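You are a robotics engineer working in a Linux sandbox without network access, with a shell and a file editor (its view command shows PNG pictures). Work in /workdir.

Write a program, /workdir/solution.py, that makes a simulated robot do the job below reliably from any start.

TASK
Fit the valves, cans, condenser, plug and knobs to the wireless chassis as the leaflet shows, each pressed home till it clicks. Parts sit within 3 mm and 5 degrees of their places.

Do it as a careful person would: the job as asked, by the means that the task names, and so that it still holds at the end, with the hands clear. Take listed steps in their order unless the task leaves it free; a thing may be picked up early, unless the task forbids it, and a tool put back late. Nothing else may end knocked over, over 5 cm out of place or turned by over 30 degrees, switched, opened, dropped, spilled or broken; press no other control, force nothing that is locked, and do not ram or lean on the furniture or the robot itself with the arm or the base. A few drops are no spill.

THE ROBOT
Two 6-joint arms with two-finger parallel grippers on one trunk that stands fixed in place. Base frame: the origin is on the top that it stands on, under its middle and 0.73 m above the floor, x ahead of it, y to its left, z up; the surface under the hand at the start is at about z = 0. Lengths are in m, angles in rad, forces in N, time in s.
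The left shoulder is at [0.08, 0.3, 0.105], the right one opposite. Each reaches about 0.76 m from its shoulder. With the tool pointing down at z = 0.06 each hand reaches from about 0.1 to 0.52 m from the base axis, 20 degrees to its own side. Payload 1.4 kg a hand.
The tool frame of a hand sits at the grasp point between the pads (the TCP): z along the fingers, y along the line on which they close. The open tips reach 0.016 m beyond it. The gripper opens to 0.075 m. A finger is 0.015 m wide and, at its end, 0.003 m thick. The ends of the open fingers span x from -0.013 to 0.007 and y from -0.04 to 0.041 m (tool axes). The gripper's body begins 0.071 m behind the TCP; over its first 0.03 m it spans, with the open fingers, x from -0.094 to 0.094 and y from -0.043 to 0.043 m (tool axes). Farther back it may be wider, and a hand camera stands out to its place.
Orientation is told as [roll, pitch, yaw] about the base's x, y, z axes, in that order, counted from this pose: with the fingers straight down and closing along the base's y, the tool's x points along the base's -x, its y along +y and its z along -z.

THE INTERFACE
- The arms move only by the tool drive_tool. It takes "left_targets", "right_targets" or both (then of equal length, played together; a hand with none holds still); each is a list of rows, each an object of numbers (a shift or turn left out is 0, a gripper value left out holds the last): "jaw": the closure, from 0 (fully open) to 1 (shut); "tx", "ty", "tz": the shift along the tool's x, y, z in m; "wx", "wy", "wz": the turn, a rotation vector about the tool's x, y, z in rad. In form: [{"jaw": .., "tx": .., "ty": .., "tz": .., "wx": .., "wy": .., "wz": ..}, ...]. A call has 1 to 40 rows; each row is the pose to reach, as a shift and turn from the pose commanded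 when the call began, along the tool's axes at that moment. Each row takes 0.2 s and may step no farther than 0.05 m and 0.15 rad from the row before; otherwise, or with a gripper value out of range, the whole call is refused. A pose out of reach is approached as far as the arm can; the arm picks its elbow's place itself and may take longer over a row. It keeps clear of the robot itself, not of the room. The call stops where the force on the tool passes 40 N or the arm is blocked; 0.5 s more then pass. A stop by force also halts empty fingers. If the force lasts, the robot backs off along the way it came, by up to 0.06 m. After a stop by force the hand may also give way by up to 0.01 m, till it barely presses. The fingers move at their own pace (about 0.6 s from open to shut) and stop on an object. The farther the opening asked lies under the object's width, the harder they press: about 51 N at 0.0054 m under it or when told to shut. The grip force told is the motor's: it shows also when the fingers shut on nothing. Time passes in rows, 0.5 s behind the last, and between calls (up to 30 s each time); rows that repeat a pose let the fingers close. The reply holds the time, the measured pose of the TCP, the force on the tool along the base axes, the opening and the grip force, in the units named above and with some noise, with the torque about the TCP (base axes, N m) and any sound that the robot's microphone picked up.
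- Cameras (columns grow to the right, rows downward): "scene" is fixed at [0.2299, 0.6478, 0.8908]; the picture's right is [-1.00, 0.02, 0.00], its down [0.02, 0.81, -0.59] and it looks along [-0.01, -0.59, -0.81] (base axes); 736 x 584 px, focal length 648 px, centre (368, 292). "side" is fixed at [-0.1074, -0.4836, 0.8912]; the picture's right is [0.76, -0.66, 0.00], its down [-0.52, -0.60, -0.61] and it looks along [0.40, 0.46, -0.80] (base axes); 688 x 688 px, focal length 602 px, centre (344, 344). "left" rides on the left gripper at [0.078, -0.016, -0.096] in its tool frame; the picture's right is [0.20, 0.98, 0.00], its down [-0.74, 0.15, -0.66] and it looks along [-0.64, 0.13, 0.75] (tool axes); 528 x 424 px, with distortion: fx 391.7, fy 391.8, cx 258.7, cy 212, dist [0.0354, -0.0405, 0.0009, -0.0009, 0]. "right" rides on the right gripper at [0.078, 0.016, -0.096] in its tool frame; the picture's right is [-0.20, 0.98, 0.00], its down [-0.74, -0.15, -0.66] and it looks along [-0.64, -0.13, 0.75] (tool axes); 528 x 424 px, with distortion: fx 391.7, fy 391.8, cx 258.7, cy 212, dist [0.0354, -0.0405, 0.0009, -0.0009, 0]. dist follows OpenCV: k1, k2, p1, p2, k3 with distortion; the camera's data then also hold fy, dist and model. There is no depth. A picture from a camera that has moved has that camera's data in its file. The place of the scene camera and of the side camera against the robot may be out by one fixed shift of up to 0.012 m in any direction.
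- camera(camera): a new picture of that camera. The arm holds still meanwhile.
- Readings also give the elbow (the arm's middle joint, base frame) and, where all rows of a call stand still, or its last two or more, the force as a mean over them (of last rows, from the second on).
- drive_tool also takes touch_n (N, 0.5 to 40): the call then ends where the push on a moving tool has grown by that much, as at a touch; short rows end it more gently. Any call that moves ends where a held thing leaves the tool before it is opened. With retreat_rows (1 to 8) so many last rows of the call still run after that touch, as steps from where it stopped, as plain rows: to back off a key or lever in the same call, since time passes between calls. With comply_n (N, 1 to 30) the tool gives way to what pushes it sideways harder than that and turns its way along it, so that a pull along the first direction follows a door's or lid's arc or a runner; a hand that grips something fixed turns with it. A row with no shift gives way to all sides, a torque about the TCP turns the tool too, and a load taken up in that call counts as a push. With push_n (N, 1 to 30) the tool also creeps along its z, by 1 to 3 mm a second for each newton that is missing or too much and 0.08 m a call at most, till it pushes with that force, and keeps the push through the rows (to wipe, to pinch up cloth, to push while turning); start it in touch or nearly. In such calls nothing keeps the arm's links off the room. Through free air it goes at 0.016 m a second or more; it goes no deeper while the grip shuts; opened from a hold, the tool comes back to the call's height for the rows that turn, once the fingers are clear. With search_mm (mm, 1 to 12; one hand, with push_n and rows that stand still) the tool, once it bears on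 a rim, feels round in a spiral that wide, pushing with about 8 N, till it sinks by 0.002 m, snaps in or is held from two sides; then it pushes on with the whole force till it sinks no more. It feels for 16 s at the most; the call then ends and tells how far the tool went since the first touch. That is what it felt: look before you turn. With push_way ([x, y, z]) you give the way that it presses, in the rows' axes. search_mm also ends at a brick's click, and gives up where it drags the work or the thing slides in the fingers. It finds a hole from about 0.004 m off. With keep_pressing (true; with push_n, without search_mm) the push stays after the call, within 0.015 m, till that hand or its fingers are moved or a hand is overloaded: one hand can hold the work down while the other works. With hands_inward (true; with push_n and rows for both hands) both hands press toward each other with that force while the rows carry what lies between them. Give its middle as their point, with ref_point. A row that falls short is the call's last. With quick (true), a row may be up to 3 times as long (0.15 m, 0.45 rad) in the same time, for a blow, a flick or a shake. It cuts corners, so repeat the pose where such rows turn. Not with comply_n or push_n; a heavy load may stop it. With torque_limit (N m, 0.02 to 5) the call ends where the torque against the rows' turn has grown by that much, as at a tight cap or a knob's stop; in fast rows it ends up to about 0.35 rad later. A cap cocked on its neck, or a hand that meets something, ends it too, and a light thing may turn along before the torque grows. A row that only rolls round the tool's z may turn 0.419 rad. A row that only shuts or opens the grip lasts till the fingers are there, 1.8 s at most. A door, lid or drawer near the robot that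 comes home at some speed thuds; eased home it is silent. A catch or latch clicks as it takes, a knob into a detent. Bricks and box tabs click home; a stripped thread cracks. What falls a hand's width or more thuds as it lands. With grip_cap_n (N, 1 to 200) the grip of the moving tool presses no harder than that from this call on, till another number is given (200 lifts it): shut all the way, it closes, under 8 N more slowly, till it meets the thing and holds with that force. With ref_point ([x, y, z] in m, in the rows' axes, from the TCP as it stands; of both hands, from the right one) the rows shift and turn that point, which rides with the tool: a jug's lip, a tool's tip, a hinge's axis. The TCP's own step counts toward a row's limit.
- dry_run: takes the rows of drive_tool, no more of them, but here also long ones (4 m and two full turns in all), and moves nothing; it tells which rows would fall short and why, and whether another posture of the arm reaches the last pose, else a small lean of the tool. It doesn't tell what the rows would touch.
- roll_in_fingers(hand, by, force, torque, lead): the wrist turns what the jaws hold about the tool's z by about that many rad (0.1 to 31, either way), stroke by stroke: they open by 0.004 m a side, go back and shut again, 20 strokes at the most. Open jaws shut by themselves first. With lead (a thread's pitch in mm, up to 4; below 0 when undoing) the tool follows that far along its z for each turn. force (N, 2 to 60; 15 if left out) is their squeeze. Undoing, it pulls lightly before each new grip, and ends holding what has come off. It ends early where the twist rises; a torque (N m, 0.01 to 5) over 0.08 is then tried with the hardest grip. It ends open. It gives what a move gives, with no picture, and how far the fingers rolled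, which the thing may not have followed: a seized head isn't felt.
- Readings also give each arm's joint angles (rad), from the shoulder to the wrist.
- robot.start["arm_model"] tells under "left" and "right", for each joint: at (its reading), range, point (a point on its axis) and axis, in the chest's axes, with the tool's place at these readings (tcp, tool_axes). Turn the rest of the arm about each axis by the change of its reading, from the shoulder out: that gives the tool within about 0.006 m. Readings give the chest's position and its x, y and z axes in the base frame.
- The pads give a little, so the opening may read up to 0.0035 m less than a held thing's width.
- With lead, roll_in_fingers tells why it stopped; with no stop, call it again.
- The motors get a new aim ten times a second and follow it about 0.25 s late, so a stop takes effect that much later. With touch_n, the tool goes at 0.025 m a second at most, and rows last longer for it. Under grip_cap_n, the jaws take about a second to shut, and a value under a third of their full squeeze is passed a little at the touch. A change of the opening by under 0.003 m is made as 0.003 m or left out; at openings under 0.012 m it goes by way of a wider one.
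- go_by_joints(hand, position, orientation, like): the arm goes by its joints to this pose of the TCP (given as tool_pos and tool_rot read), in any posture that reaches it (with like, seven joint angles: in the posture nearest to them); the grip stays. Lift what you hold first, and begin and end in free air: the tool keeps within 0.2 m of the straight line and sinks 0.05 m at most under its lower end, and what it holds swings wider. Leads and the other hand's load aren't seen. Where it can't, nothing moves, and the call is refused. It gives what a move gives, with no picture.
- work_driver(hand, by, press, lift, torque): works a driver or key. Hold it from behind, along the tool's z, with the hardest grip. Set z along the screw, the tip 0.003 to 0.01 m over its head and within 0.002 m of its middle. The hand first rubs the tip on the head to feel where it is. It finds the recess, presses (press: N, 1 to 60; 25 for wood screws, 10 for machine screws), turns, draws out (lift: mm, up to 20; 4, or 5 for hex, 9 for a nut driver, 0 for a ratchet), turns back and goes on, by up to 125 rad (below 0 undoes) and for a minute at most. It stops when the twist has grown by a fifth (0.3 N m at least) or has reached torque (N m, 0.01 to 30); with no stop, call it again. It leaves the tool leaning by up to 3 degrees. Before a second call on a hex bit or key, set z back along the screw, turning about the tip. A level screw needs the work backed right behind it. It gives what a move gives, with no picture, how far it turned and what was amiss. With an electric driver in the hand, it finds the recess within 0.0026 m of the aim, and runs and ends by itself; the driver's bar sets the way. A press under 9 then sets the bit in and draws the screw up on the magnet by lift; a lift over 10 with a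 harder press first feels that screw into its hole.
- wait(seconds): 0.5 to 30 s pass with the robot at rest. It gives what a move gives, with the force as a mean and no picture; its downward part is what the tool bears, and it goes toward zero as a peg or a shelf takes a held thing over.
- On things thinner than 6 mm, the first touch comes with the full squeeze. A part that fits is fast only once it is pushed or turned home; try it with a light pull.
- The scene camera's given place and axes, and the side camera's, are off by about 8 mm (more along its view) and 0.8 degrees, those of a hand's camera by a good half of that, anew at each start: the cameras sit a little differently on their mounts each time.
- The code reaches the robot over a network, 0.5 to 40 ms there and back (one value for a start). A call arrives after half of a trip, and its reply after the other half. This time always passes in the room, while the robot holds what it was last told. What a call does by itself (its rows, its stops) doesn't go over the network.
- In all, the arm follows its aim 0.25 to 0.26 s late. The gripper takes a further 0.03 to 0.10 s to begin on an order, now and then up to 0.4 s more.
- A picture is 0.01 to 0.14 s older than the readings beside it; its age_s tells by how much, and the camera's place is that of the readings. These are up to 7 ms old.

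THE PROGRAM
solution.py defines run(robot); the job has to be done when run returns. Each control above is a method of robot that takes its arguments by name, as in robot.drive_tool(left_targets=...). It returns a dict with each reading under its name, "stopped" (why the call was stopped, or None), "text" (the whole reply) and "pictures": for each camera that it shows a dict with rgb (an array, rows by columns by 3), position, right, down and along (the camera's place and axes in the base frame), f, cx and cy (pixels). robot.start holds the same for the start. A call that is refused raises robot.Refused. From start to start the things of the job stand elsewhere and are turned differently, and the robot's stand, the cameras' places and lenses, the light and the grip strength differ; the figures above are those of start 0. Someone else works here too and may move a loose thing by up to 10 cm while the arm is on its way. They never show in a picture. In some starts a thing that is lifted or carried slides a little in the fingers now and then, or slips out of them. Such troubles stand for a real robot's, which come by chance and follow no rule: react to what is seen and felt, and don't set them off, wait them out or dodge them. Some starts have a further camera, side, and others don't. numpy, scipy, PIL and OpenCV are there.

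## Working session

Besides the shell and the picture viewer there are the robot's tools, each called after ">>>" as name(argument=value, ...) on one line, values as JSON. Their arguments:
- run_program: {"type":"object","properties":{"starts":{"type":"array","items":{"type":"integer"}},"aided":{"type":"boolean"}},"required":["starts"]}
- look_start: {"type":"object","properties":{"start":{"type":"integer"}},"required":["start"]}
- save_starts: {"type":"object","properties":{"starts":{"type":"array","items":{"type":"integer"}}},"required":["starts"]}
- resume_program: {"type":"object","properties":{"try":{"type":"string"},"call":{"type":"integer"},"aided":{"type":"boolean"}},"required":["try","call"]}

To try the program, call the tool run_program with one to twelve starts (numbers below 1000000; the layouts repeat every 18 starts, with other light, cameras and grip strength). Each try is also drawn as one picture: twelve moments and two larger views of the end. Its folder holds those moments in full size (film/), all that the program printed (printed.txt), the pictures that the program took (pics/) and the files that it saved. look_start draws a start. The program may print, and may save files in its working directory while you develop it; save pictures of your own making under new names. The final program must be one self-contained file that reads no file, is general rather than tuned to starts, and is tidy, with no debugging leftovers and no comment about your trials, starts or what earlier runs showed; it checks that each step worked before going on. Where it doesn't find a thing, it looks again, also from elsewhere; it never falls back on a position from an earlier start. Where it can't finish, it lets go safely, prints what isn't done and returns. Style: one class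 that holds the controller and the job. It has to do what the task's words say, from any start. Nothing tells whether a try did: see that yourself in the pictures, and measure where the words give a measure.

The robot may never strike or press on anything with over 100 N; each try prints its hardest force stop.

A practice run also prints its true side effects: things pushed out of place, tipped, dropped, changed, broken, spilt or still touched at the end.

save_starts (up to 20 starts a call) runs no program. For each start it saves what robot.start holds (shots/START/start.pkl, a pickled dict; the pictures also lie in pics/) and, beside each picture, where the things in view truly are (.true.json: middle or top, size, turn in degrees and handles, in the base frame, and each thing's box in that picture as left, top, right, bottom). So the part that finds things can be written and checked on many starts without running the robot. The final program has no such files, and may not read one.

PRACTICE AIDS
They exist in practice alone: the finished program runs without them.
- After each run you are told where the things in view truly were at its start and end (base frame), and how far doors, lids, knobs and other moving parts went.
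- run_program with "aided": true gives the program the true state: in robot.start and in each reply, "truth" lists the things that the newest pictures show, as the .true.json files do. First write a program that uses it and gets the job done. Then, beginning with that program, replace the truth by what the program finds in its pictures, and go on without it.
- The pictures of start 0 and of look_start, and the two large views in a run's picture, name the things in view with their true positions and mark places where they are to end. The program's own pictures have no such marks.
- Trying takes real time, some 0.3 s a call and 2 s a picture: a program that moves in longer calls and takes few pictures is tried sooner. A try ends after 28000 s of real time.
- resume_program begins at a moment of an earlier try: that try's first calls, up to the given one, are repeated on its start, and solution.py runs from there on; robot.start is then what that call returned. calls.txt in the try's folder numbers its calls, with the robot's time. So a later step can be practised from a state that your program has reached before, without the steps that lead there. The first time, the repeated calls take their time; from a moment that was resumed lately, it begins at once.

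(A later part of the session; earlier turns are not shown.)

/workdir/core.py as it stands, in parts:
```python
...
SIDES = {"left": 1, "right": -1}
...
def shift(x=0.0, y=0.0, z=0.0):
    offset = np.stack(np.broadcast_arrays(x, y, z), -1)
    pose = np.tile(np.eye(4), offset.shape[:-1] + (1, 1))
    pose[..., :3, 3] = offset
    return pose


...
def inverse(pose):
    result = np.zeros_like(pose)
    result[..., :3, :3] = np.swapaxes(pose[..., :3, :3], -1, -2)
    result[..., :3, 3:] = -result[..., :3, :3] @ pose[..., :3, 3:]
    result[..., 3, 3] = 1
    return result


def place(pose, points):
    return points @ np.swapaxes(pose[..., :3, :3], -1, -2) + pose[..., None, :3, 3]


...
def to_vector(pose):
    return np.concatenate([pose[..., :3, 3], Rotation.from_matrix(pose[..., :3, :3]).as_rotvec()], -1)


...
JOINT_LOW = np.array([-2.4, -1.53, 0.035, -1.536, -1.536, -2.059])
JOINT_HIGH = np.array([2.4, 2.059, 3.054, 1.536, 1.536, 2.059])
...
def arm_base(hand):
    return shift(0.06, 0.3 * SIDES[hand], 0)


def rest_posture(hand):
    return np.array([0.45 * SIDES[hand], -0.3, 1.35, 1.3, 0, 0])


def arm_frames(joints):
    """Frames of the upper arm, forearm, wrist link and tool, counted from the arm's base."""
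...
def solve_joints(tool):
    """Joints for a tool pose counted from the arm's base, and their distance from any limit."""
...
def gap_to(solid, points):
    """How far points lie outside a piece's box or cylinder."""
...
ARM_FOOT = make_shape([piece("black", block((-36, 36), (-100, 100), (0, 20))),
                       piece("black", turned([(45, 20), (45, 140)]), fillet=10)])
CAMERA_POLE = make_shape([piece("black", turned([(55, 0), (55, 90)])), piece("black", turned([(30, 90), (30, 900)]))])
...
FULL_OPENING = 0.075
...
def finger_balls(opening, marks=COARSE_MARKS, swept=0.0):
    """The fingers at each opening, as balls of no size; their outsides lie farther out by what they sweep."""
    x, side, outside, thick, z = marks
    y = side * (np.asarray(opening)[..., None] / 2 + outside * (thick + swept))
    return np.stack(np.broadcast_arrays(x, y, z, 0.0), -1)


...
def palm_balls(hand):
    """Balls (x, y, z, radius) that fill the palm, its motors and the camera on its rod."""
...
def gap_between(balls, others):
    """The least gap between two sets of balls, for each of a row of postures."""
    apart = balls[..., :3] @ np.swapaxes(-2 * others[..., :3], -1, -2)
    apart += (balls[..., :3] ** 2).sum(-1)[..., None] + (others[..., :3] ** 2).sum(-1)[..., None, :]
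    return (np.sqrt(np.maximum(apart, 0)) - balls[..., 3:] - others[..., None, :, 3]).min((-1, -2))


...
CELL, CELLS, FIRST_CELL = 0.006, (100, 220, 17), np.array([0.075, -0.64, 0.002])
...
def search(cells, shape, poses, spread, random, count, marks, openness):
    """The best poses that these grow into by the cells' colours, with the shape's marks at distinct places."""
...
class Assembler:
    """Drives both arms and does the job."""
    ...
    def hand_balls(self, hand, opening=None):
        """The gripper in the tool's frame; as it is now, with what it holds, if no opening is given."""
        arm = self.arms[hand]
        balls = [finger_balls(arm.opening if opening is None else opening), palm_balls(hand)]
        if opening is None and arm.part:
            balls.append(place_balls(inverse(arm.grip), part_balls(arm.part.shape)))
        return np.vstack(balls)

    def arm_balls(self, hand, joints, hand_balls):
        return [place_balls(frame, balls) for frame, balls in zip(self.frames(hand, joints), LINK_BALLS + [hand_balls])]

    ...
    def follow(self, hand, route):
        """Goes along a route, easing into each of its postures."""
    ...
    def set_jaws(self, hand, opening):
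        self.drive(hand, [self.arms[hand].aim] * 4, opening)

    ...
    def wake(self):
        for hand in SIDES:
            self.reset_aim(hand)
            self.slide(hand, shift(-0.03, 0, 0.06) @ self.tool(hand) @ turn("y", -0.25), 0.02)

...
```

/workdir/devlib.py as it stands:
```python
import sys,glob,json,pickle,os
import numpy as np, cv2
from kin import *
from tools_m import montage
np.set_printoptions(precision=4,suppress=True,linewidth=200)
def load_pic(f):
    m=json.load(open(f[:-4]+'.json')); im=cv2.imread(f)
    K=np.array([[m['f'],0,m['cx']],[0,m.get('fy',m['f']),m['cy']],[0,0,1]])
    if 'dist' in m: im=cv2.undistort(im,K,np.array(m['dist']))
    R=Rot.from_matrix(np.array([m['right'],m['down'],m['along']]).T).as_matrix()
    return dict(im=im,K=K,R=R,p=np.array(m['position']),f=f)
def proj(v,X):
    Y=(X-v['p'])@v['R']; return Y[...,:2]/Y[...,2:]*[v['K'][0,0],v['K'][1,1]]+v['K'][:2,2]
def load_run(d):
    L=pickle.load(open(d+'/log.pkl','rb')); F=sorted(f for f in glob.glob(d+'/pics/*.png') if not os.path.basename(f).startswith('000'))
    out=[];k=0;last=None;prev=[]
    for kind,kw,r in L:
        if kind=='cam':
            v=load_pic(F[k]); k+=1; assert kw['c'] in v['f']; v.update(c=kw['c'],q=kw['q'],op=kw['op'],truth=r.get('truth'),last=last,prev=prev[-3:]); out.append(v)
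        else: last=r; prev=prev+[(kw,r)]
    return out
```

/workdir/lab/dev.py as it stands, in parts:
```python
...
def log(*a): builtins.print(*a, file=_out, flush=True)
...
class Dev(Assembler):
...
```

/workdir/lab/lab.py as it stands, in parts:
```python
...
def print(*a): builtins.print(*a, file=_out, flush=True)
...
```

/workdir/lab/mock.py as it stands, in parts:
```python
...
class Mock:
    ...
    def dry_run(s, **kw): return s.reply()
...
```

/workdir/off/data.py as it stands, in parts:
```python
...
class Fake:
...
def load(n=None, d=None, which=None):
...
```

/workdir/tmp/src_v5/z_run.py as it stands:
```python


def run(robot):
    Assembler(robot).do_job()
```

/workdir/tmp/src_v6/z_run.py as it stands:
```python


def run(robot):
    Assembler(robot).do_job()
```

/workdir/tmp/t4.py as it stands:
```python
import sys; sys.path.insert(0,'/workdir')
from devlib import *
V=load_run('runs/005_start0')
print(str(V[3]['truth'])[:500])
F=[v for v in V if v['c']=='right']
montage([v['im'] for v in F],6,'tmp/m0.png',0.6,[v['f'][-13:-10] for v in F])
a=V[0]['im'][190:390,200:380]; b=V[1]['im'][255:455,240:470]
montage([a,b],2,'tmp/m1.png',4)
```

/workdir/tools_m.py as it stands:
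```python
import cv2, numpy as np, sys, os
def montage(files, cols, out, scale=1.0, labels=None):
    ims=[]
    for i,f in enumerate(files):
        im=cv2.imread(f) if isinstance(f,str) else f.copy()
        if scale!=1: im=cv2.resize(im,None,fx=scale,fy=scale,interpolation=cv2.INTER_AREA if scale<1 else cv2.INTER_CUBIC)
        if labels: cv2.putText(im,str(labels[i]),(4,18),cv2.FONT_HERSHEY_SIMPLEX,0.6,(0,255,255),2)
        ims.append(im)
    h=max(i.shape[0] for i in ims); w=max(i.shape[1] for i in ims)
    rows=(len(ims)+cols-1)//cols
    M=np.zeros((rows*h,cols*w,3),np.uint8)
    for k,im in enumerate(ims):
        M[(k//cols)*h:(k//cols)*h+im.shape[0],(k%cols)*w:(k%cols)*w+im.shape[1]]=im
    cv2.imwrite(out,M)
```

```bash
cd /workdir && cat lab/dev.py lab/j1.py lab/k1.py off/data.py off/sum.py; cat build.sh
```

```text
import builtins, pickle, time, traceback, copy
np.set_printoptions(precision=4, suppress=True, linewidth=220)
_out = open('out.txt', 'w')
def log(*a): builtins.print(*a, file=_out, flush=True)
ALL_STEPS = list(STEPS)
class Dev(Assembler):
    def __init__(self, robot):
        self.LOG, self.VIEWS, self.truth = [], [], robot.start.get('truth')
        super().__init__(robot)
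    def note(self, reply):
        super().note(reply)
        self.LOG.append(({h: (a.aim, a.joints) for h, a in self.arms.items()}, {k: v for k, v in reply.items() if k not in ('pictures', 'text', 'arm_model')}))
        if reply['stopped'] or 'out of reach' in reply['text']: log('  !!', reply['time_s'], [l for l in reply['text'].split('\n') if 'stop' in l or 'reach' in l])
        if reply.get('heard'): log('  heard', reply['time_s'], reply['heard'])
    def look(self, hand):
        robot = self.robot; got = {}
        class Spy:
            def camera(_, **kw):
                got.update(robot.camera(**kw)); return got
        self.robot = Spy()
        try: view = super().look(hand)
        finally: self.robot = robot
        self.truth = got.get('truth'); view.index = len(self.VIEWS)
        self.VIEWS.append(dict(hand=hand, postures=view.postures, picture={k: v for k, v in got['pictures'][hand].items() if k != 'rgb'}, truth=self.truth, time=self.reply['time_s'],
                               errors={h: a.errors for h, a in self.arms.items()}, grips={h: (a.part.name, a.grip) for h, a in self.arms.items() if a.part},
                               done=[k for k, s in enumerate(ALL_STEPS) if not any(s is u for u in self.undone) and any(s is u for u in STEPS)], fixtures={k: f.pose for k, f in self.fixtures.items()}, parts=[(p.name, p.pose, p.hand) for p in self.parts]))
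        return view
    def save(self):
        pickle.dump(dict(log=self.LOG, views=self.VIEWS, errors={h: a.errors for h, a in self.arms.items()}, mounts={h: a.mount for h, a in self.arms.items()},
                         fixtures={k: f.pose for k, f in self.fixtures.items()}, sightings=[vars(s) for s in self.sightings], truth=self.robot.start.get('truth'),
                         extra=getattr(self, 'extra', None)), open('log.pkl', 'wb'))


def _sl(g): return (round(np.degrees(np.arctan2(-g[2, 0], -g[2, 2]))), round(1000 * g[2, 3]))
def _v(p): 
    v = to_vector(p); return '[%s mm | %s deg]' % (' '.join('%.1f' % x for x in 1000 * v[:3]), ' '.join('%.1f' % x for x in np.degrees(v[3:])))
class Job(Dev):
    depth = 0
    def say(self, *a): log('%6.1f %5.0f' % (self.reply['time_s'], time.time() - self.t0), 'c%d' % len(self.LOG), ' ' * self.depth, *a)
    def __init__(self, robot):
        self.t0 = time.time(); super().__init__(robot)
    def true_of(self, name, at):
        key = name.split()[0] if 'valve' in name or 'knob' in name else name
        c = [t for t in self.truth or [] if key in t['name'] and name.split()[-1] in t['name'] and 'board' not in t['name']]
        return min(c, key=lambda t: norm(np.subtract(t['centre'], at))) if c else None
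    def look(self, hand):
        v = super().look(hand); return v
    def see_part(self, view, part, pose, pivot, spread, depth, jumps=()):
        self.seen = Record(pose=pose, rating=-1, count=0)
        try: seen = super().see_part(view, part, pose, pivot, spread, depth, jumps)
        finally:
            b = self.seen; m = shift(z=part.shape.length / 2); t = self.true_of(part.name, (b.pose @ m)[:3, 3])
            self.VIEWS[view.index].setdefault('seen', []).append((part.name, pose, b.pose))
            self.say('see v%d %s rating %.2f n %d moved' % (view.index, part.name, b.rating, b.count), _v(inverse(pivot) @ b.pose @ inverse(pose) @ pivot), 'tilt %.1f' % np.degrees(np.arccos(b.pose[2, 2])),
                     t and ('T', np.round(1000 * ((b.pose @ m)[:3, 3] - t['centre'])).astype(int).tolist(), t.get('tilt')))
        return seen
    def see_chassis(self, view):
        p = super().see_chassis(view); self.VIEWS[view.index]['chassis'] = p
        self.say('chassis off', _v(inverse(self.chassis.pose) @ p)); return p
    def see_seat(self, hand, seat, depth):
        goal, view = super().see_seat(hand, seat, depth); self.say('part against seat', _v(inverse(goal) @ self.arms[hand].part.pose), self.true_seat(self.arms[hand].part)); return goal, view
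    def settle(self, hand, tool, *a, **k):
        arm = self.arms[hand]; point = inverse(arm.grip) if arm.part else np.eye(4); self.settling = True
        n = len(self.LOG); before = _v(inverse(tool @ point) @ self.tool(hand) @ point)
        try: super().settle(hand, tool, *a, **k)
        finally: self.settling = False
        self.say('settle', before, '->', _v(inverse(tool @ point) @ self.tool(hand) @ point), len(self.LOG) - n)
    def nudge(self, hand, steps=np.zeros(6), force=0.0):
        before = self.tool(hand); r = super().nudge(hand, steps, force); arm = self.arms[hand]
        if not getattr(self, 'settling', 0): self.say('nudge F', force, ''.join('-0+'[int(x) + 1] for x in np.sign(steps)), 'went', np.round(1000 * (self.tool(hand) - before)[:3, 3], 1), arm.part and 'z %.1f' % (1000 * arm.part.pose[2, 3]), self.reply[hand + '_force'])
        return r
    def see_seated(self, view, part, goal, height):
        r = super().see_seated(view, part, goal, height); self.say('STANCE', part.name, 'held' if part.hand else 'free', _v(r), 'tilt %.1f' % np.degrees(np.arccos(r[2, 2])), self.true_seat(part)); return r
    def let_go(self, hand, part):
        super().let_go(hand, part)
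        if self.leaving:
            self.look(hand); self.say('FINAL', part.name, self.true_seat(part))
    leaving = False
    def leave(self, *a):
        self.leaving = True
        try: super().leave(*a)
        finally: self.leaving = False
    def true_seat(self, part):
        ch = [t for t in self.robot.start.get('truth') or [] if 'chassis' in t['name']]; ch = [t for t in self.truth or [] if 'chassis' in t['name']] or ch
        t = self.true_of(part.name, (part.pose @ shift(z=part.shape.length / 2))[:3, 3])
        if not ch or not t: return ''
        at = place(inverse(shift(*ch[0]['centre'][:2]) @ turn('z', np.radians(ch[0]['yaw']))), np.array([t['centre']]))[0]
        st = min(STEPS, key=lambda s: norm(s.seat[:2, 3] - at[:2]))
        return 'TRUE', np.round(1000 * (at - st.seat[:3, 3] - (0, 0, part.shape.length / 2)), 1).tolist(), t.get('tilt'), t['foot_top_z'][0], round((t['yaw'] - ch[0]['yaw']) % 360)
    def set_jaws(self, hand, opening):
        super().set_jaws(hand, opening); self.say('jaws', hand, '%.1f -> %.1f' % (1000 * opening, 1000 * self.arms[hand].opening), self.reply[hand + '_finger_force'])
    def plan(self, part, step=None):
        P = super().plan(part, step); g = inverse(part.pose) @ P.tool
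        self.say('plan', part.name, P.hand, 'put' if P.put is not None else 'pass' if P.passing else 'ASIDE', 'cost %.1f' % P.cost, _sl(g), 'w %.1f' % (1000 * P.width), P.passing and _sl(P.passing.second)); return P
    def fit_part(self, *a, **k):
        self.fitted = super().fit_part(*a, **k); return self.fitted
    def accept(self, part, found, views):
        old = part.pose; super().accept(part, found, views); m = shift(z=part.shape.length / 2)
        self.say('accept', part.name, 'rating %.2f' % found.rating, (part.pose @ m)[:3, 3], 'tilt %.0f' % np.degrees(np.arccos(part.pose[2, 2])), 'votes %.1f' % part.votes, '' if old is None else 'moved %.1f' % (1000 * norm((part.pose @ m - old @ m)[:3, 3])))
    def lose(self, part):
        self.say('LOSE', part.name, part.hand); super().lose(part)
    def attempt(self, work, *arguments):
        def logged(*a):
            try: work(*a)
            except Exception as e:
                self.say('TROUBLE', repr(e), ' < '.join('%s:%d' % (f.name, f.lineno) for f in traceback.extract_tb(e.__traceback__)[::-1] if f.name not in ('traced', 'logged')))
                self.troubles = getattr(self, 'troubles', 0) + 1
                if self.troubles > MOST_TROUBLES: raise SystemError('enough')
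                raise
        if work == self.recover:
            try: logged()
            except (Trouble, self.robot.Refused): pass
        else: super().attempt(logged, *arguments)
        self.save()
def _trace(name):
    def traced(self, *a, **k):
        self.say(name.upper(), *[x if isinstance(x, str) else x.name for x in a if isinstance(x, str) or hasattr(x, 'name')]); self.depth += 1
        try: return getattr(super(Job, self), name)(*a, **k)
        finally: self.depth -= 1
    setattr(Job, name, traced)
for _n in 'work_on survey_table learn_arm find_parts inspect seek pick take pass_on set_aside put_in feel_rim lower set_upright force_till_heard recover back_out find_chassis_again clear_way roll_clear move_aside'.split():
    if hasattr(Assembler, _n): _trace(_n)
MOST_TROUBLES = 16
ORDER = {}
def run(robot):
    J = Job(robot)
    import os
    n = int(os.getcwd().split('start')[-1].split('_')[0])
    if n in ORDER: STEPS[:] = [STEPS[k] for k in ORDER[n]]; J.undone = list(STEPS)
    try: J.do_job()
    except SystemError: print('gave up')
    except Exception: log(traceback.format_exc()); print(traceback.format_exc()[-600:])
    finally: J.say('END', [s.name for s in J.undone], {h: a.friction.round(2).tolist() for h, a in J.arms.items()}); J.save()

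# stress test: lets parts fall on the way
MOST_TROUBLES = 40
def _travel(self, hand, goal):
    import os
    if not hasattr(self, 'dice'):
        self.dice = np.random.default_rng(int(os.getcwd().split('start')[-1].split('_')[0]) + SEED)
        self.doomed = [self.parts[k] for k in self.dice.choice(12, DROPS, replace=False)]
    part = self.arms[hand].part
    if part and any(part is p for p in self.doomed) and self.dice.random() < 0.75:
        self.doomed = [p for p in self.doomed if p is not part]
        route = self.route(hand, goal)
        if route is not None:
            way = np.vstack([np.linspace(a, b, 10) for a, b in zip([self.arms[hand].joints, *route], route)]); k = int(len(way) * min(self.dice.uniform(0.4, 1.2), 0.999))
            self.follow(hand, [*route[:k // 10], way[k]])
            self.say('DROPPING', part.name, (part.pose @ shift(z=part.shape.length / 2))[:3, 3])
            self.set_jaws(hand, self.arms[hand].opening + 0.012); self.set_jaws(hand, 0)
    Assembler.travel(self, hand, goal)
Job.travel = _travel
SEED, DROPS = 0, 4
import sys, os, glob, json, pickle, numpy as np, cv2
sys.path.insert(0, '/workdir')
from core import *
import core
from tools_m import montage
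np.set_printoptions(precision=4, suppress=True, linewidth=220)
def run_dir(n): return sorted(glob.glob(f'/workdir/runs/01[567]_start{n}'))[-1]
class Fake:
    class Refused(Exception): pass
    def __init__(s, n): s.start = pickle.load(open(f'/workdir/shots/{n % 18}/start.pkl', 'rb'))
def truth_of(n):
    out = []
    for f in ('scene', 'side', 'left', 'right'):
        p = f'/workdir/shots/{n % 18}/pics/000_{f}.true.json'
        if os.path.exists(p):
            for t in json.load(open(p))['things']:
                if not any(u['name'] == t['name'] and np.linalg.norm(np.subtract(u['centre'], t['centre'])) < 0.02 for u in out): out.append(t)
    return out
def load(n=None, d=None, which=None):
    cal = d is None; d = d or run_dir(n); n = int(d.split('start')[-1]); L = pickle.load(open(d + '/log.pkl', 'rb'))
    S = Assembler(Fake(n)); S.L = L
    for h, a in S.arms.items(): a.errors, a.mount = L['errors'][h], L['mounts'][h]
    if cal:
        C = pickle.load(open(f'/workdir/tmp/cal{n}.pkl', 'rb'))
        for h, a in S.arms.items(): a.errors = C['e'][h]
    for k, p in L['fixtures'].items(): S.fixtures[k].pose = p
    S.sightings = [Record(**{'name': 'chassis', **s}) for s in L['sightings']]
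    files = [f for f in sorted(glob.glob(d + '/pics/*.png'), key=lambda f: int(os.path.basename(f).split('_')[0])) if not os.path.basename(f).startswith('000')]
    views = []
    for i, (v, f) in enumerate(zip(L['views'], files)):
        if which is not None and i not in which: continue
        pic = dict(v['picture'], rgb=cv2.imread(f)[..., ::-1])
        w = S.view_of(v['hand'], pic, v['postures']); w.index, w.file, w.rec = i, f, v; views.append(w)
    return S, views
def bgr(view, gain=1): return np.ascontiguousarray((np.clip((view.tone ** 2 - 0.01) * gain, 0, 1) * 255).astype(np.uint8)[..., ::-1])
def draw(im, view, thing, colour=(0, 255, 0), solids=None, k=1, spacing=3):
    _, px, _ = outline(view, thing.shape, thing.pose, solids or (), spacing)
    for x, y in (px + 0.5) * k - 0.5: cv2.circle(im, (int(x * 16), int(y * 16)), 8, colour, -1, cv2.LINE_AA, 4)
    return im
def ground(n, S):
    G = pickle.load(open(f'/workdir/tmp/cal{n}.pkl', 'rb')); G = dict(fixtures=G['f'], parts=G['p'])
    for k, p in G['fixtures'].items(): S.fixtures[k] = Record(shape=FIXTURES[k], pose=p, hand=None, name=k)
    return [Record(name=k, shape=SHAPES[k], pose=p, hand=None, match=m, fitted=False, sure=True, failed=[]) for k, p, m in G['parts']]
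def crop(v, centre, half=0.06, size=220, things=(), solids=None):
    px = project(v, centre[None])[0]; r = half * v.lens[0, 0] / norm(centre - v.camera[:3, 3]); k = size / 2 / r
    M = np.array([[k, 0, size / 2 - k * px[0]], [0, k, size / 2 - k * px[1]]]); im = cv2.warpAffine(bgr(v), M, (size, size), flags=cv2.INTER_CUBIC)
    for t, colour in zip(things, [(0, 255, 0), (0, 0, 255), (255, 255, 0)] * 9):
        for x, y in outline(v, t.shape, t.pose, solids or (), 3)[1] * k + M[:, 2]: cv2.circle(im, (int(x * 16), int(y * 16)), 8, colour, -1, cv2.LINE_AA, 4)
    return im

def restore(S, v):
    """Sets S to the state at which a view was taken."""
    r = v.rec; S.parts = [Record(name=k, shape=SHAPES[k], pose=p, hand=h, votes=0.0, tried=[], last_seen=None, setbacks=0) for k, p, h in r['parts']]
    for k, p in r['fixtures'].items(): S.fixtures[k].pose = p
    for h, a in S.arms.items():
        a.errors = r['errors'][h]; a.joints, a.opening = v.postures[h]; a.lag = np.zeros(6); a.part = None
        if h in r['grips']: a.part = [p for p in S.parts if p.hand == h][0]; a.grip = r['grips'][h][1]
    left = [p.name for p in S.parts]; S.chassis.shape = FIXTURES['chassis']
    for k in r.get('done', None) if 'done' in r else [k for k, st in enumerate(STEPS) if [x.name for x in STEPS[k:]].count(st.name) > left.count(st.name)]:
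        S.chassis.shape = with_part(S.chassis.shape, SHAPES[STEPS[k].name], STEPS[k].seat)
    S.locate(v)
def show(d, which, cols=3, scale=1.0, out='/workdir/tmp/m.png', plain=False):
    S, V = load(d=d, which=which); ims = []
    for v in V:
        restore(S, v); im = bgr(v)
        if not plain:
            held = [p for p in S.parts if p.hand]
            draw(im, v, Record(shape=S.chassis.shape, pose=v.rec.get('chassis', S.chassis.pose)), (0, 255, 0) if 'chassis' in v.rec else (0, 255, 255), solids_in(held))
            for name, guess, seen in v.rec.get('seen', [])[:1]: draw(im, v, Record(shape=SHAPES[name], pose=seen), (255, 0, 255))
            if 'seen' not in v.rec:
                for p in S.things(but=[S.chassis]): draw(im, v, p, (255, 255, 0))
        ims.append(im)
    montage(ims, cols, out, scale, [v.index for v in V]); return S, V
import sys, re, glob
def num(s): return [float(x) for x in re.findall(r'-?\d+\.?\d*', s)]
verbose = len(sys.argv) > 2
for d in sorted(glob.glob(f'/workdir/runs/{sys.argv[1]}*'), key=lambda d: int(d.split('start')[-1])):
    L = open(d + '/out.txt').read().split('\n'); out = []; cur = None; tr = []
    for i, l in enumerate(L):
        body = re.sub(r'^ *[\d.]+ +\d+ c\d+ +', '', l); t = l.split()[0] if l.split() else ''
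        if body.startswith('plan'): plan = body
        if body.startswith('PUT_IN'):
            w = body.split()[1:]; cur = dict(name=' '.join(w[:len(w) // 2]).replace(' valve', '').replace(' glass', ''), low=-1, F='-', rest=[], t=t, sl=re.search(r'cost (\S+) \((-?\d+)', plan).groups(), h=plan.split(' put')[0].split()[-1][0], fin='FAIL'); out.append(cur)
        if body.startswith('TROUBLE'): tr.append(t + ' ' + re.sub(r'Trouble|\(left hand\)|\(right hand\)|the commanded pose.*one', '', body[8:])[:150]); cur = None
        if body.startswith(('LOSE', 'SET_ASIDE', 'SEEK', 'IN_THE', 'FIND_CH')): tr.append(t + ' ' + body[:40])
        if '!!' in l and 'blocked' not in l and 'limit at 40' not in l and 'left the tool' not in l or 'heard' in l and 'snap' not in l: tr.append(l[:130])
        if 'Traceback' in l: tr.append('CRASH')
        if cur is None: continue
        if body.startswith('LOWER'): cur['low'] += 1
        if body.startswith('SET_UPRIGHT'):
            m = [x for x in L[i:i + 6] if 'against seat' in x]
            if m:
                e = num(m[0].split('against seat')[1].split('mm')[0]); tt = re.search(r"TRUE', \[(.*?)\]", m[0]); cur['rest'].append('%.1f' % e[2] + ('/%.0f' % num(tt.group(1))[2] if tt else ''))
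        if 'heard' in l and 'snap' in l: cur['F'] = (re.search(r'nudge F (\d+)', L[i + 1]) or re.search('(.)', '?')).group(1)
        if body.startswith('STANCE'): est = re.search(r'tilt (\S+)', body).group(1)
        if body.startswith('STANCE') and 'free' in body or body.startswith('FINAL'):
            tt = re.search(r"TRUE', \[(.*?)\], (\d+)", body); cur['fin'] = 'tilt ' + est + ('/%s off %.1f' % (tt.group(2), sum(x * x for x in num(tt.group(1))) ** .5) if tt else ''); cur = None
    print('==', d.split('/')[-1], [l for l in L if ' END ' in l][0].split('{')[0] if any(' END ' in l for l in L) else 'NO END')
    for c in out:
        m = re.search(r'tilt (\S+?)(/(\d+))?( off (\S+))?$', c['fin']); odd = c['fin'] == 'FAIL' or c['low'] > 2 or float(m.group(1)) > 3 or m.group(3) and (int(m.group(3)) > 2 or float(m.group(5)) > 2.3)
        if verbose or odd: print('  %s %s %s c%s s%s rest %s F%s %s' % (c['t'], c['name'], c['h'], *c['sl'], ','.join(c['rest']), c['F'], c['fin']))
    for x in tr: print('  *', x)
    print('  F', ' '.join(c['F'] for c in out), '| lowerings', ''.join(str(c['low']) for c in out))
#!/bin/bash
# usage: build.sh [dev files...]  -> solution.py
cd /workdir; cat src/[a-y]_*.py > solution.py
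if [ $# -gt 0 ]; then cat lab/dev.py "$@" >> solution.py; else cat src/z_run.py >> solution.py; fi
cat src/[a-y]_*.py > core.py
```

```bash
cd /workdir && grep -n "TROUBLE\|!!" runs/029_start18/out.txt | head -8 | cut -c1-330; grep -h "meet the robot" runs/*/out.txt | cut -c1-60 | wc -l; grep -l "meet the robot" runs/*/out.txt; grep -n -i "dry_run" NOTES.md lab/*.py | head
```

```text
245:  !! 718.2 ["left hand out of reach, approached as far as the arm can: row 5 (row 5: the arm would meet the robot's body; short by 0.005 m and 0.0 rad)"]
246: 719.7   726 c267  TROUBLE Trouble('a pose was out of reach') drive:1032 < slide:1187 < pick:1779 < work_on:2010
250:  !! 723.4 ["left hand out of reach, approached as far as the arm can: row 1 (row 1: the arm would meet the robot's body; short by 0.004 m and 0.0 rad)"]
251: 724.9   732 c273  TROUBLE Trouble('a pose was out of reach') drive:1032 < slide:1187 < back_out:1124 < recover:2030
255: 724.9   743 c273  TROUBLE Trouble('no free way for the left arm') travel:1090 < _travel:2212 < pass_on:1787 < work_on:2018
259:  !! 738.4 ["left hand out of reach, approached as far as the arm can: row 1 (row 1: the arm would meet the robot's body; short by 0.003 m and 0.0 rad)"]
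260: 739.8   761 c279  TROUBLE Trouble('a pose was out of reach') drive:1032 < slide:1187 < back_out:1124 < recover:2030
264: 739.8   767 c279  TROUBLE Trouble('no free way for the left arm') travel:1090 < _travel:2212 < pass_on:1787 < work_on:2018
23
runs/018_start0/out.txt
runs/024_start0/out.txt
runs/029_start18/out.txt
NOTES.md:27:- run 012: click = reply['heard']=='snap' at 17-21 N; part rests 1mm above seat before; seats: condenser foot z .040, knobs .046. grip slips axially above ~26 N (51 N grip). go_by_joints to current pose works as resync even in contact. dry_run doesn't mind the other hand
lab/mock.py:33:    def dry_run(s, **kw): return s.reply()
lab/t4.py:35:    r = S.robot.dry_run(**{h + '_targets': [dict(zip(['tx', 'ty', 'tz', 'wx', 'wy', 'wz'], map(float, v))) for v in V]})
```

```bash
cd /workdir && sed -n 25,45p lab/t4.py | cut -c1-220; grep -h -i "dry" runs/01[0-4]*/out.txt runs/01[0-4]*/printed.txt 2>/dev/null | head -5 | cut -c1-600; grep -h "meet the robot" runs/018_start0/out.txt runs/024_start0/out.txt | cut -c1-250 | head
```

```text
            r = S.rows(h, [S.aim[h]] * 15, push_n=f, push_way=way); S.show(h, 'push %d' % f)
            if 'click' in r['text']: break
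    S.cam(h); print(S.where(name, S.tool(h)[:3, 3]))
    if not r['stopped'] and mode == 'joint': relax(S, h)
    S.go(h, S.ik(h, shift(z=0.0 if mode == 'joint' else 0.004) @ S.tool(h))); S.show(h, 'sync')
    S.jaw(h, 0.2); S.show(h, 'opened')
    S.line(h, shift(z=0.045) @ S.tool(h) @ turn('y', -0.1)); S.show(h, 'up')
    S.cam(h); print(S.where(name, goal[:3, 3]))
def dry(S, h, poses):
    V = to_vector(inverse(arm_base(h) @ arm_frames(S.aim[h])[3]) @ np.array(poses))
    r = S.robot.dry_run(**{h + '_targets': [dict(zip(['tx', 'ty', 'tz', 'wx', 'wy', 'wz'], map(float, v))) for v in V]})
    return r
def run(robot):
    S = Lab(robot)
    try:
        for h in SIDES: S.go(h, S.ik(h, down_pose(h, [0.33, 0.3 * SIDES[h], 0.22], 0.4))); S.goq(h, PARK[h])
        fit(S, 'condenser', [0.415, -0.337, 0.01], 0.06, 0.048, (25, 63, 40), 51, phi=0.33)
        fit(S, 'brown knob', [0.263, -0.352, 0.01], 0.02, 0.018, (40, -64, 46), 58, phi=0.1)
        fit(S, 'cream knob', [0.303, -0.2, 0.01], 0.02, 0.018, (-35, -64, 46), 58, phi=0.2, mode='push')
        S.goq('right', PARK['right'])
        # hand-over probing (nominal frames)
  !! 22.1 ["left hand out of reach, approached as far as the arm can: row 2 (row 2: the arm would meet the robot's body; short by 0.011 m and 0.035 rad)"]
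  !! 615.5 ["left hand out of reach, approached as far as the arm can: row 5 (row 5: the arm would meet the robot's body; short by 0.004 m and 0.0 rad)"]
```

```bash
cd /workdir && cat > lab/t20.py <<'EOF'

def run(robot):
    S = Dev(robot); S.wake(); S.clutter = np.full(CELLS, 0.1); rng = np.random.default_rng(1); R = []
    for p in S.parts: p.pose = shift(2, 2, 0)
    S.fixtures['leaflet'].pose = shift(3, 3, 0)
    for h in SIDES: S.follow(h, [rest_posture(h)])
    def full(h, q):
        upper, *_, gripper = S.arm_balls(h, q, S.hand_balls(h, FULL_OPENING))
        gaps = [(gap_to(each, place(inverse(body.pose), gripper[..., :3])) - gripper[..., 3]).min(-1) for body in (S.stands[h], S.pole) for each in body.shape.pieces]
        return np.min([gap_between(gripper, upper), *gaps], 0)
    for h, opening, count in (('left', 0.075, 260), ('left', 0.02, 100), ('right', 0.075, 140)):
        S.set_jaws(h, opening); arm = S.arms[h]; n = 0
        while n < count:
            q = rng.uniform(JOINT_LOW + 0.05, JOINT_HIGH - 0.03, (400, 6)); q[:, 0] = rng.uniform(-1.9, 1.2, 400) * SIDES[h]
            T = arm_base(h) @ arm_frames(q)[3]
            ok = (T[:, 2, 3] > 0.0) & (T[:, 2, 3] < 0.25) & (T[:, 2, 2] < -0.2) & (solve_joints(arm_frames(q)[3])[1] > 0.03) & (T[:, 0, 3] > 0.05)
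            q = q[ok]; g = full(h, q); q = q[(g < -0.005) & (g > -0.03)]
            for goal in q:
                way = np.linspace(arm.aim, goal, 200); g = full(h, way)
                if solve_joints(arm_frames(way)[3])[1].min() < 0.03: continue
                a = np.flatnonzero(g < 0.04)[0]
                if a < 20: continue
                rows = np.vstack([np.linspace(way[0], way[a], 9)[1:-1], np.linspace(way[a], goal, 33)])
                V = to_vector(inverse(arm_frames(arm.aim)[3]) @ arm_frames(rows)[3])
                try: r = robot.dry_run(**{h + '_targets': [dict(zip(['tx', 'ty', 'tz', 'wx', 'wy', 'wz'], map(float, v))) for v in V]})
                except robot.Refused as e: log('refused', e); continue
                R.append((h, opening, rows, {k: v for k, v in r.items() if k != 'pictures'})); n += 1
                if n < 4: log(r)
    pickle.dump(R, open('dry.pkl', 'wb'))
EOF
./build.sh lab/t20.py
```

```text
(no output)
```

>>> run_program(starts=[18], aided=true)

```text
start 18: the program ran to its end; ended at 28 s after 514 calls; force stops 0; side effects: none; picture: runs/030_start18/film.png
truly, at the start (base frame, m): wireless chassis middle [0.33, 0.005, 0.04], turned -90.0 degrees; red valve middle [0.143, 0.346, 0.016], turned 139.0 degrees; gold valve middle [0.366, 0.211, 0.027], turned 35.0 degrees; grey valve middle [0.429, 0.383, 0.015], turned 86.0 degrees; slim glass valve middle [0.286, 0.193, 0.024], turned 128.0 degrees; fat glass valve middle [0.327, 0.369, 0.02], turned 83.0 degrees; screening can middle [0.413, -0.188, 0.029], turned 137.0 degrees; screening can middle [0.563, -0.345, 0.019], turned 152.0 degrees; blue condenser middle [0.415, -0.337, 0.04], turned -90.0 degrees; brown knob middle [0.263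, -0.352, 0.02], turned 45.0 degrees; cream knob middle [0.303, -0.2, 0.02], turned -92.0 degrees; brown knob middle [0.243, -0.27, 0.02], turned -9.0 degrees; black voltage plug middle [0.342, -0.284, 0.017], turned -73.0 degrees; valve board middle [0.34, 0.27, 0.01], turned -90.0 degrees; knob board middle [0.34, -0.275, 0.011], turned -90.0 degrees; checked cloth middle [0.33, 0.477, 0.022], its own corners [[0.297, 0.388, 0.001], [0.413, 0.452, 0.001], [0.427, 0.48, 0.001], [0.192, 0.529, 0.001]], 28% lying open
truly, at the end (base frame, m): wireless chassis middle [0.33, 0.005, 0.04], turned -90.0 degrees; red valve middle [0.143, 0.346, 0.016], turned 139.0 degrees; gold valve middle [0.366, 0.211, 0.027], turned 35.0 degrees; grey valve middle [0.429, 0.383, 0.015], turned 86.0 degrees; slim glass valve middle [0.286, 0.193, 0.024], turned 128.0 degrees; fat glass valve middle [0.327, 0.369, 0.02], turned 83.0 degrees; screening can middle [0.413, -0.188, 0.029], turned 137.0 degrees; screening can middle [0.563, -0.345, 0.019], turned 152.0 degrees; blue condenser middle [0.415, -0.337, 0.04], turned -90.0 degrees; brown knob middle [0.263, -0.352, 0.02], turned 45.0 degrees; cream knob middle [0.303, -0.2, 0.02], turned -92.0 degrees; brown knob middle [0.243, -0.27, 0.02], turned -9.0 degrees; black voltage plug middle [0.342, -0.284, 0.017], turned -73.0 degrees; yellow shirt middle [0.317, -0.479, 0.024], its own corners (two of the hem, then the upper outer ends) [[0.221, -0.466, 0.005], [0.403, -0.391, 0.003], [0.36, -0.454, 0.008], [0.323, -0.534, 0.003]], the middle of its top edge [0.293, -0.413, 0.001], 20% lying open; checked cloth middle [0.33, 0.477, 0.022], its own corners [[0.297, 0.388, 0.001], [0.413, 0.452, 0.001], [0.427, 0.48, 0.001], [0.192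, 0.529, 0.001]], 28% lying open; knob board middle [0.34, -0.275, 0.011], turned -90.0 degrees
```

```bash
cd /workdir && head -c 2500 runs/030_start18/out.txt
```

```text
{'stopped': None, 'text': "left hand would fall short: row 25, 26, 27, 28, 29, 30, 31, 32, 33, 34, 35, 36, 37, 38, 39, 40 (row 25: the arm would meet the robot's body; short by 0.006 m and 0.035 rad; no clear posture reaches the last pose from here; it does with the tool turned by [0.017, 0.192, -0.175] rad about the base axes)", 'left hand would fall short': "row 25, 26, 27, 28, 29, 30, 31, 32, 33, 34, 35, 36, 37, 38, 39, 40 (row 25: the arm would meet the robot's body; short by 0.006 m and 0.035 rad; no clear posture reaches the last pose from here; it does with the tool turned by [0.017, 0.192, -0.175] rad about the base axes)", 'truth': [{'name': 'wireless chassis', 'centre': [0.33, 0.005, 0.04], 'size': [0.3, 0.19, 0.08], 'yaw': -90.0, 'tilt': 0, 'foot_top_z': [0.0, 0.08]}, {'name': 'red valve', 'centre': [0.143, 0.346, 0.016], 'size': [0.032, 0.032, 0.078], 'yaw': 139.0, 'tilt': 90, 'foot_top_z': [-0.006, 0.038]}, {'name': 'gold valve', 'centre': [0.366, 0.211, 0.027], 'size': [0.034, 0.034, 0.086], 'yaw': 35.0, 'tilt': 90, 'foot_top_z': [0.01, 0.044]}, {'name': 'grey valve', 'centre': [0.429, 0.383, 0.015], 'size': [0.03, 0.03, 0.068], 'yaw': 86.0, 'tilt': 90, 'foot_top_z': [-0.004, 0.033]}, {'name': 'slim glass valve', 'centre': [0.286, 0.193, 0.024], 'size': [0.029, 0.029, 0.088], 'yaw': 128.0, 'tilt': 92, 'foot_top_z': [0.006, 0.043]}, {'name': 'fat glass valve', 'centre': [0.327, 0.369, 0.02], 'size': [0.04, 0.04, 0.08], 'yaw': 83.0, 'tilt': 90, 'foot_top_z': [-0.003, 0.042]}, {'name': 'screening can', 'centre': [0.413, -0.188, 0.029], 'size': [0.038, 0.038, 0.052], 'yaw': 137.0, 'tilt':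 90, 'foot_top_z': [0.01, 0.048]}, {'name': 'screening can', 'centre': [0.563, -0.345, 0.019], 'size': [0.038, 0.038, 0.052], 'yaw': 152.0, 'tilt': 90, 'foot_top_z': [-0.007, 0.045]}, {'name': 'blue condenser', 'centre': [0.415, -0.337, 0.04], 'size': [0.03, 0.03, 0.06], 'yaw': -90.0, 'tilt': 0, 'foot_top_z': [0.01, 0.07]}, {'name': 'brown knob', 'centre': [0.263, -0.352, 0.02], 'size': [0.027, 0.027, 0.02], 'yaw': 45.0, 'tilt': 0, 'foot_top_z': [0.01, 0.03]}, {'name': 'cream knob', 'centre': [0.303, -0.2, 0.02], 'size': [0.038, 0.038, 0.02], 'yaw': -92.0, 'tilt': 0, 'foot_top_z': [0.01, 0.03]}, {'name': 'brown knob', 'centre': [0.243, -0.27, 0.02], 'size': [0.027, 0.027, 0.02], 'yaw': -9.0, 'tilt': 0, 'foot_top_z': [0.01, 0.03]}, {'name': 'black voltage plug', 'centre': [0.342, -0.284, 0.017], 'size': [0.028, 0.014, 0.03], 'yaw': -73.0, 'tilt': 90, 'foot_top_z':
```

```bash
cd /workdir/off && cat > dry.py <<'EOF'
from data import *
import re, collections
R = pickle.load(open('/workdir/runs/030_start18/dry.pkl', 'rb'))
S = Assembler(Fake(0))
out = []; why = collections.Counter()
for h, op, rows, r in R:
    m = re.search(r'\(row (\d+): ([^;]*);', r['text'])
    if not m: k, w = 40, 'none'
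    else: k, w = int(m.group(1)) - 1, m.group(2)
    why[w] += 1
    out.append((h, op, rows, k, w))
print(why)
pickle.dump(out, open('/workdir/tmp/dry.pkl', 'wb'))
def gaps(h, q, op):
    f = finger_balls(op); p = palm_balls(h); res = []
    for b in (f, p):
        upper, *_, g = S.arm_balls(h, q, b)
        res += [gap_between(g, upper), min((gap_to(each, place(inverse(S.stands[h].pose), g[..., :3])) - g[..., 3]).min(-1) for each in ARM_FOOT.pieces),
                min((gap_to(each, g[..., :3]) - g[..., 3]).min(-1) for each in CAMERA_POLE.pieces)]
    return 1000 * np.array(res)
names = 'f-up f-stand f-pole p-up p-stand p-pole'.split()
for h0, op0 in (('left', 0.075), ('left', 0.02), ('right', 0.075)):
    G = np.array([gaps(h, rows[min(k, 39) - 1], 0.075) for h, op, rows, k, w in out if h == h0 and op == op0 and ('body' in w)])
    print(h0, op0, len(G), 'none:', sum(w == 'none' for h, op, rows, k, w in out if h == h0 and op == op0))
    for j, n in enumerate(names):
        s = G[G.argmin(1) == j][:, j]
        if len(s): print('  ', n, len(s), np.percentile(s, [0, 10, 50, 90, 100]).round(1))
EOF
OMP_NUM_THREADS=1 python3 dry.py
```

```text
Counter({"the arm would meet the robot's body": 435, 'none': 55, 'joint 6 at its end (1 is at the shoulder)': 10, 'joint 4 at its end (1 is at the shoulder)': 5})
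left 0.075 228 none: 28
   f-up 37 [-4.1  0.2  5.9 15.7 30.2]
   f-stand 30 [-9.5 -7.   3.5 18.3 37.4]
   f-pole 6 [-20.  -17.5  -7.7  13.9  24.6]
   p-up 82 [-11.8  -8.4   1.4   7.9  25.6]
   p-stand 51 [-13.2  -4.5   3.2  21.4  29.5]
   p-pole 22 [-31.9 -28.9 -13.6   9.3  14.8]
left 0.02 89 none: 15
   f-up 10 [-19.1 -15.2  -8.   -1.2   8.6]
   f-stand 17 [-17.6 -15.2  -5.8   1.3   3.2]
   p-up 41 [-11.3  -8.5   1.6   8.3  28.2]
   p-stand 13 [-8.  -3.1  3.3 20.3 27.2]
   p-pole 8 [-30.9 -27.8 -15.4  -6.5  -5.3]
right 0.075 118 none: 12
   f-up 30 [ 0.   2.4  9.3 25.7 39.9]
   f-stand 17 [-4.6 -0.9  4.4 13.5 16.7]
   f-pole 2 [-11.7 -11.2  -8.9  -6.7  -6.1]
   p-up 47 [-12.3  -8.8   1.1   7.2  28.5]
   p-stand 18 [-11.6  -6.1  -0.2  23.3  37.4]
   p-pole 4 [-29.  -25.9 -14.1  -5.9  -4.3]
```

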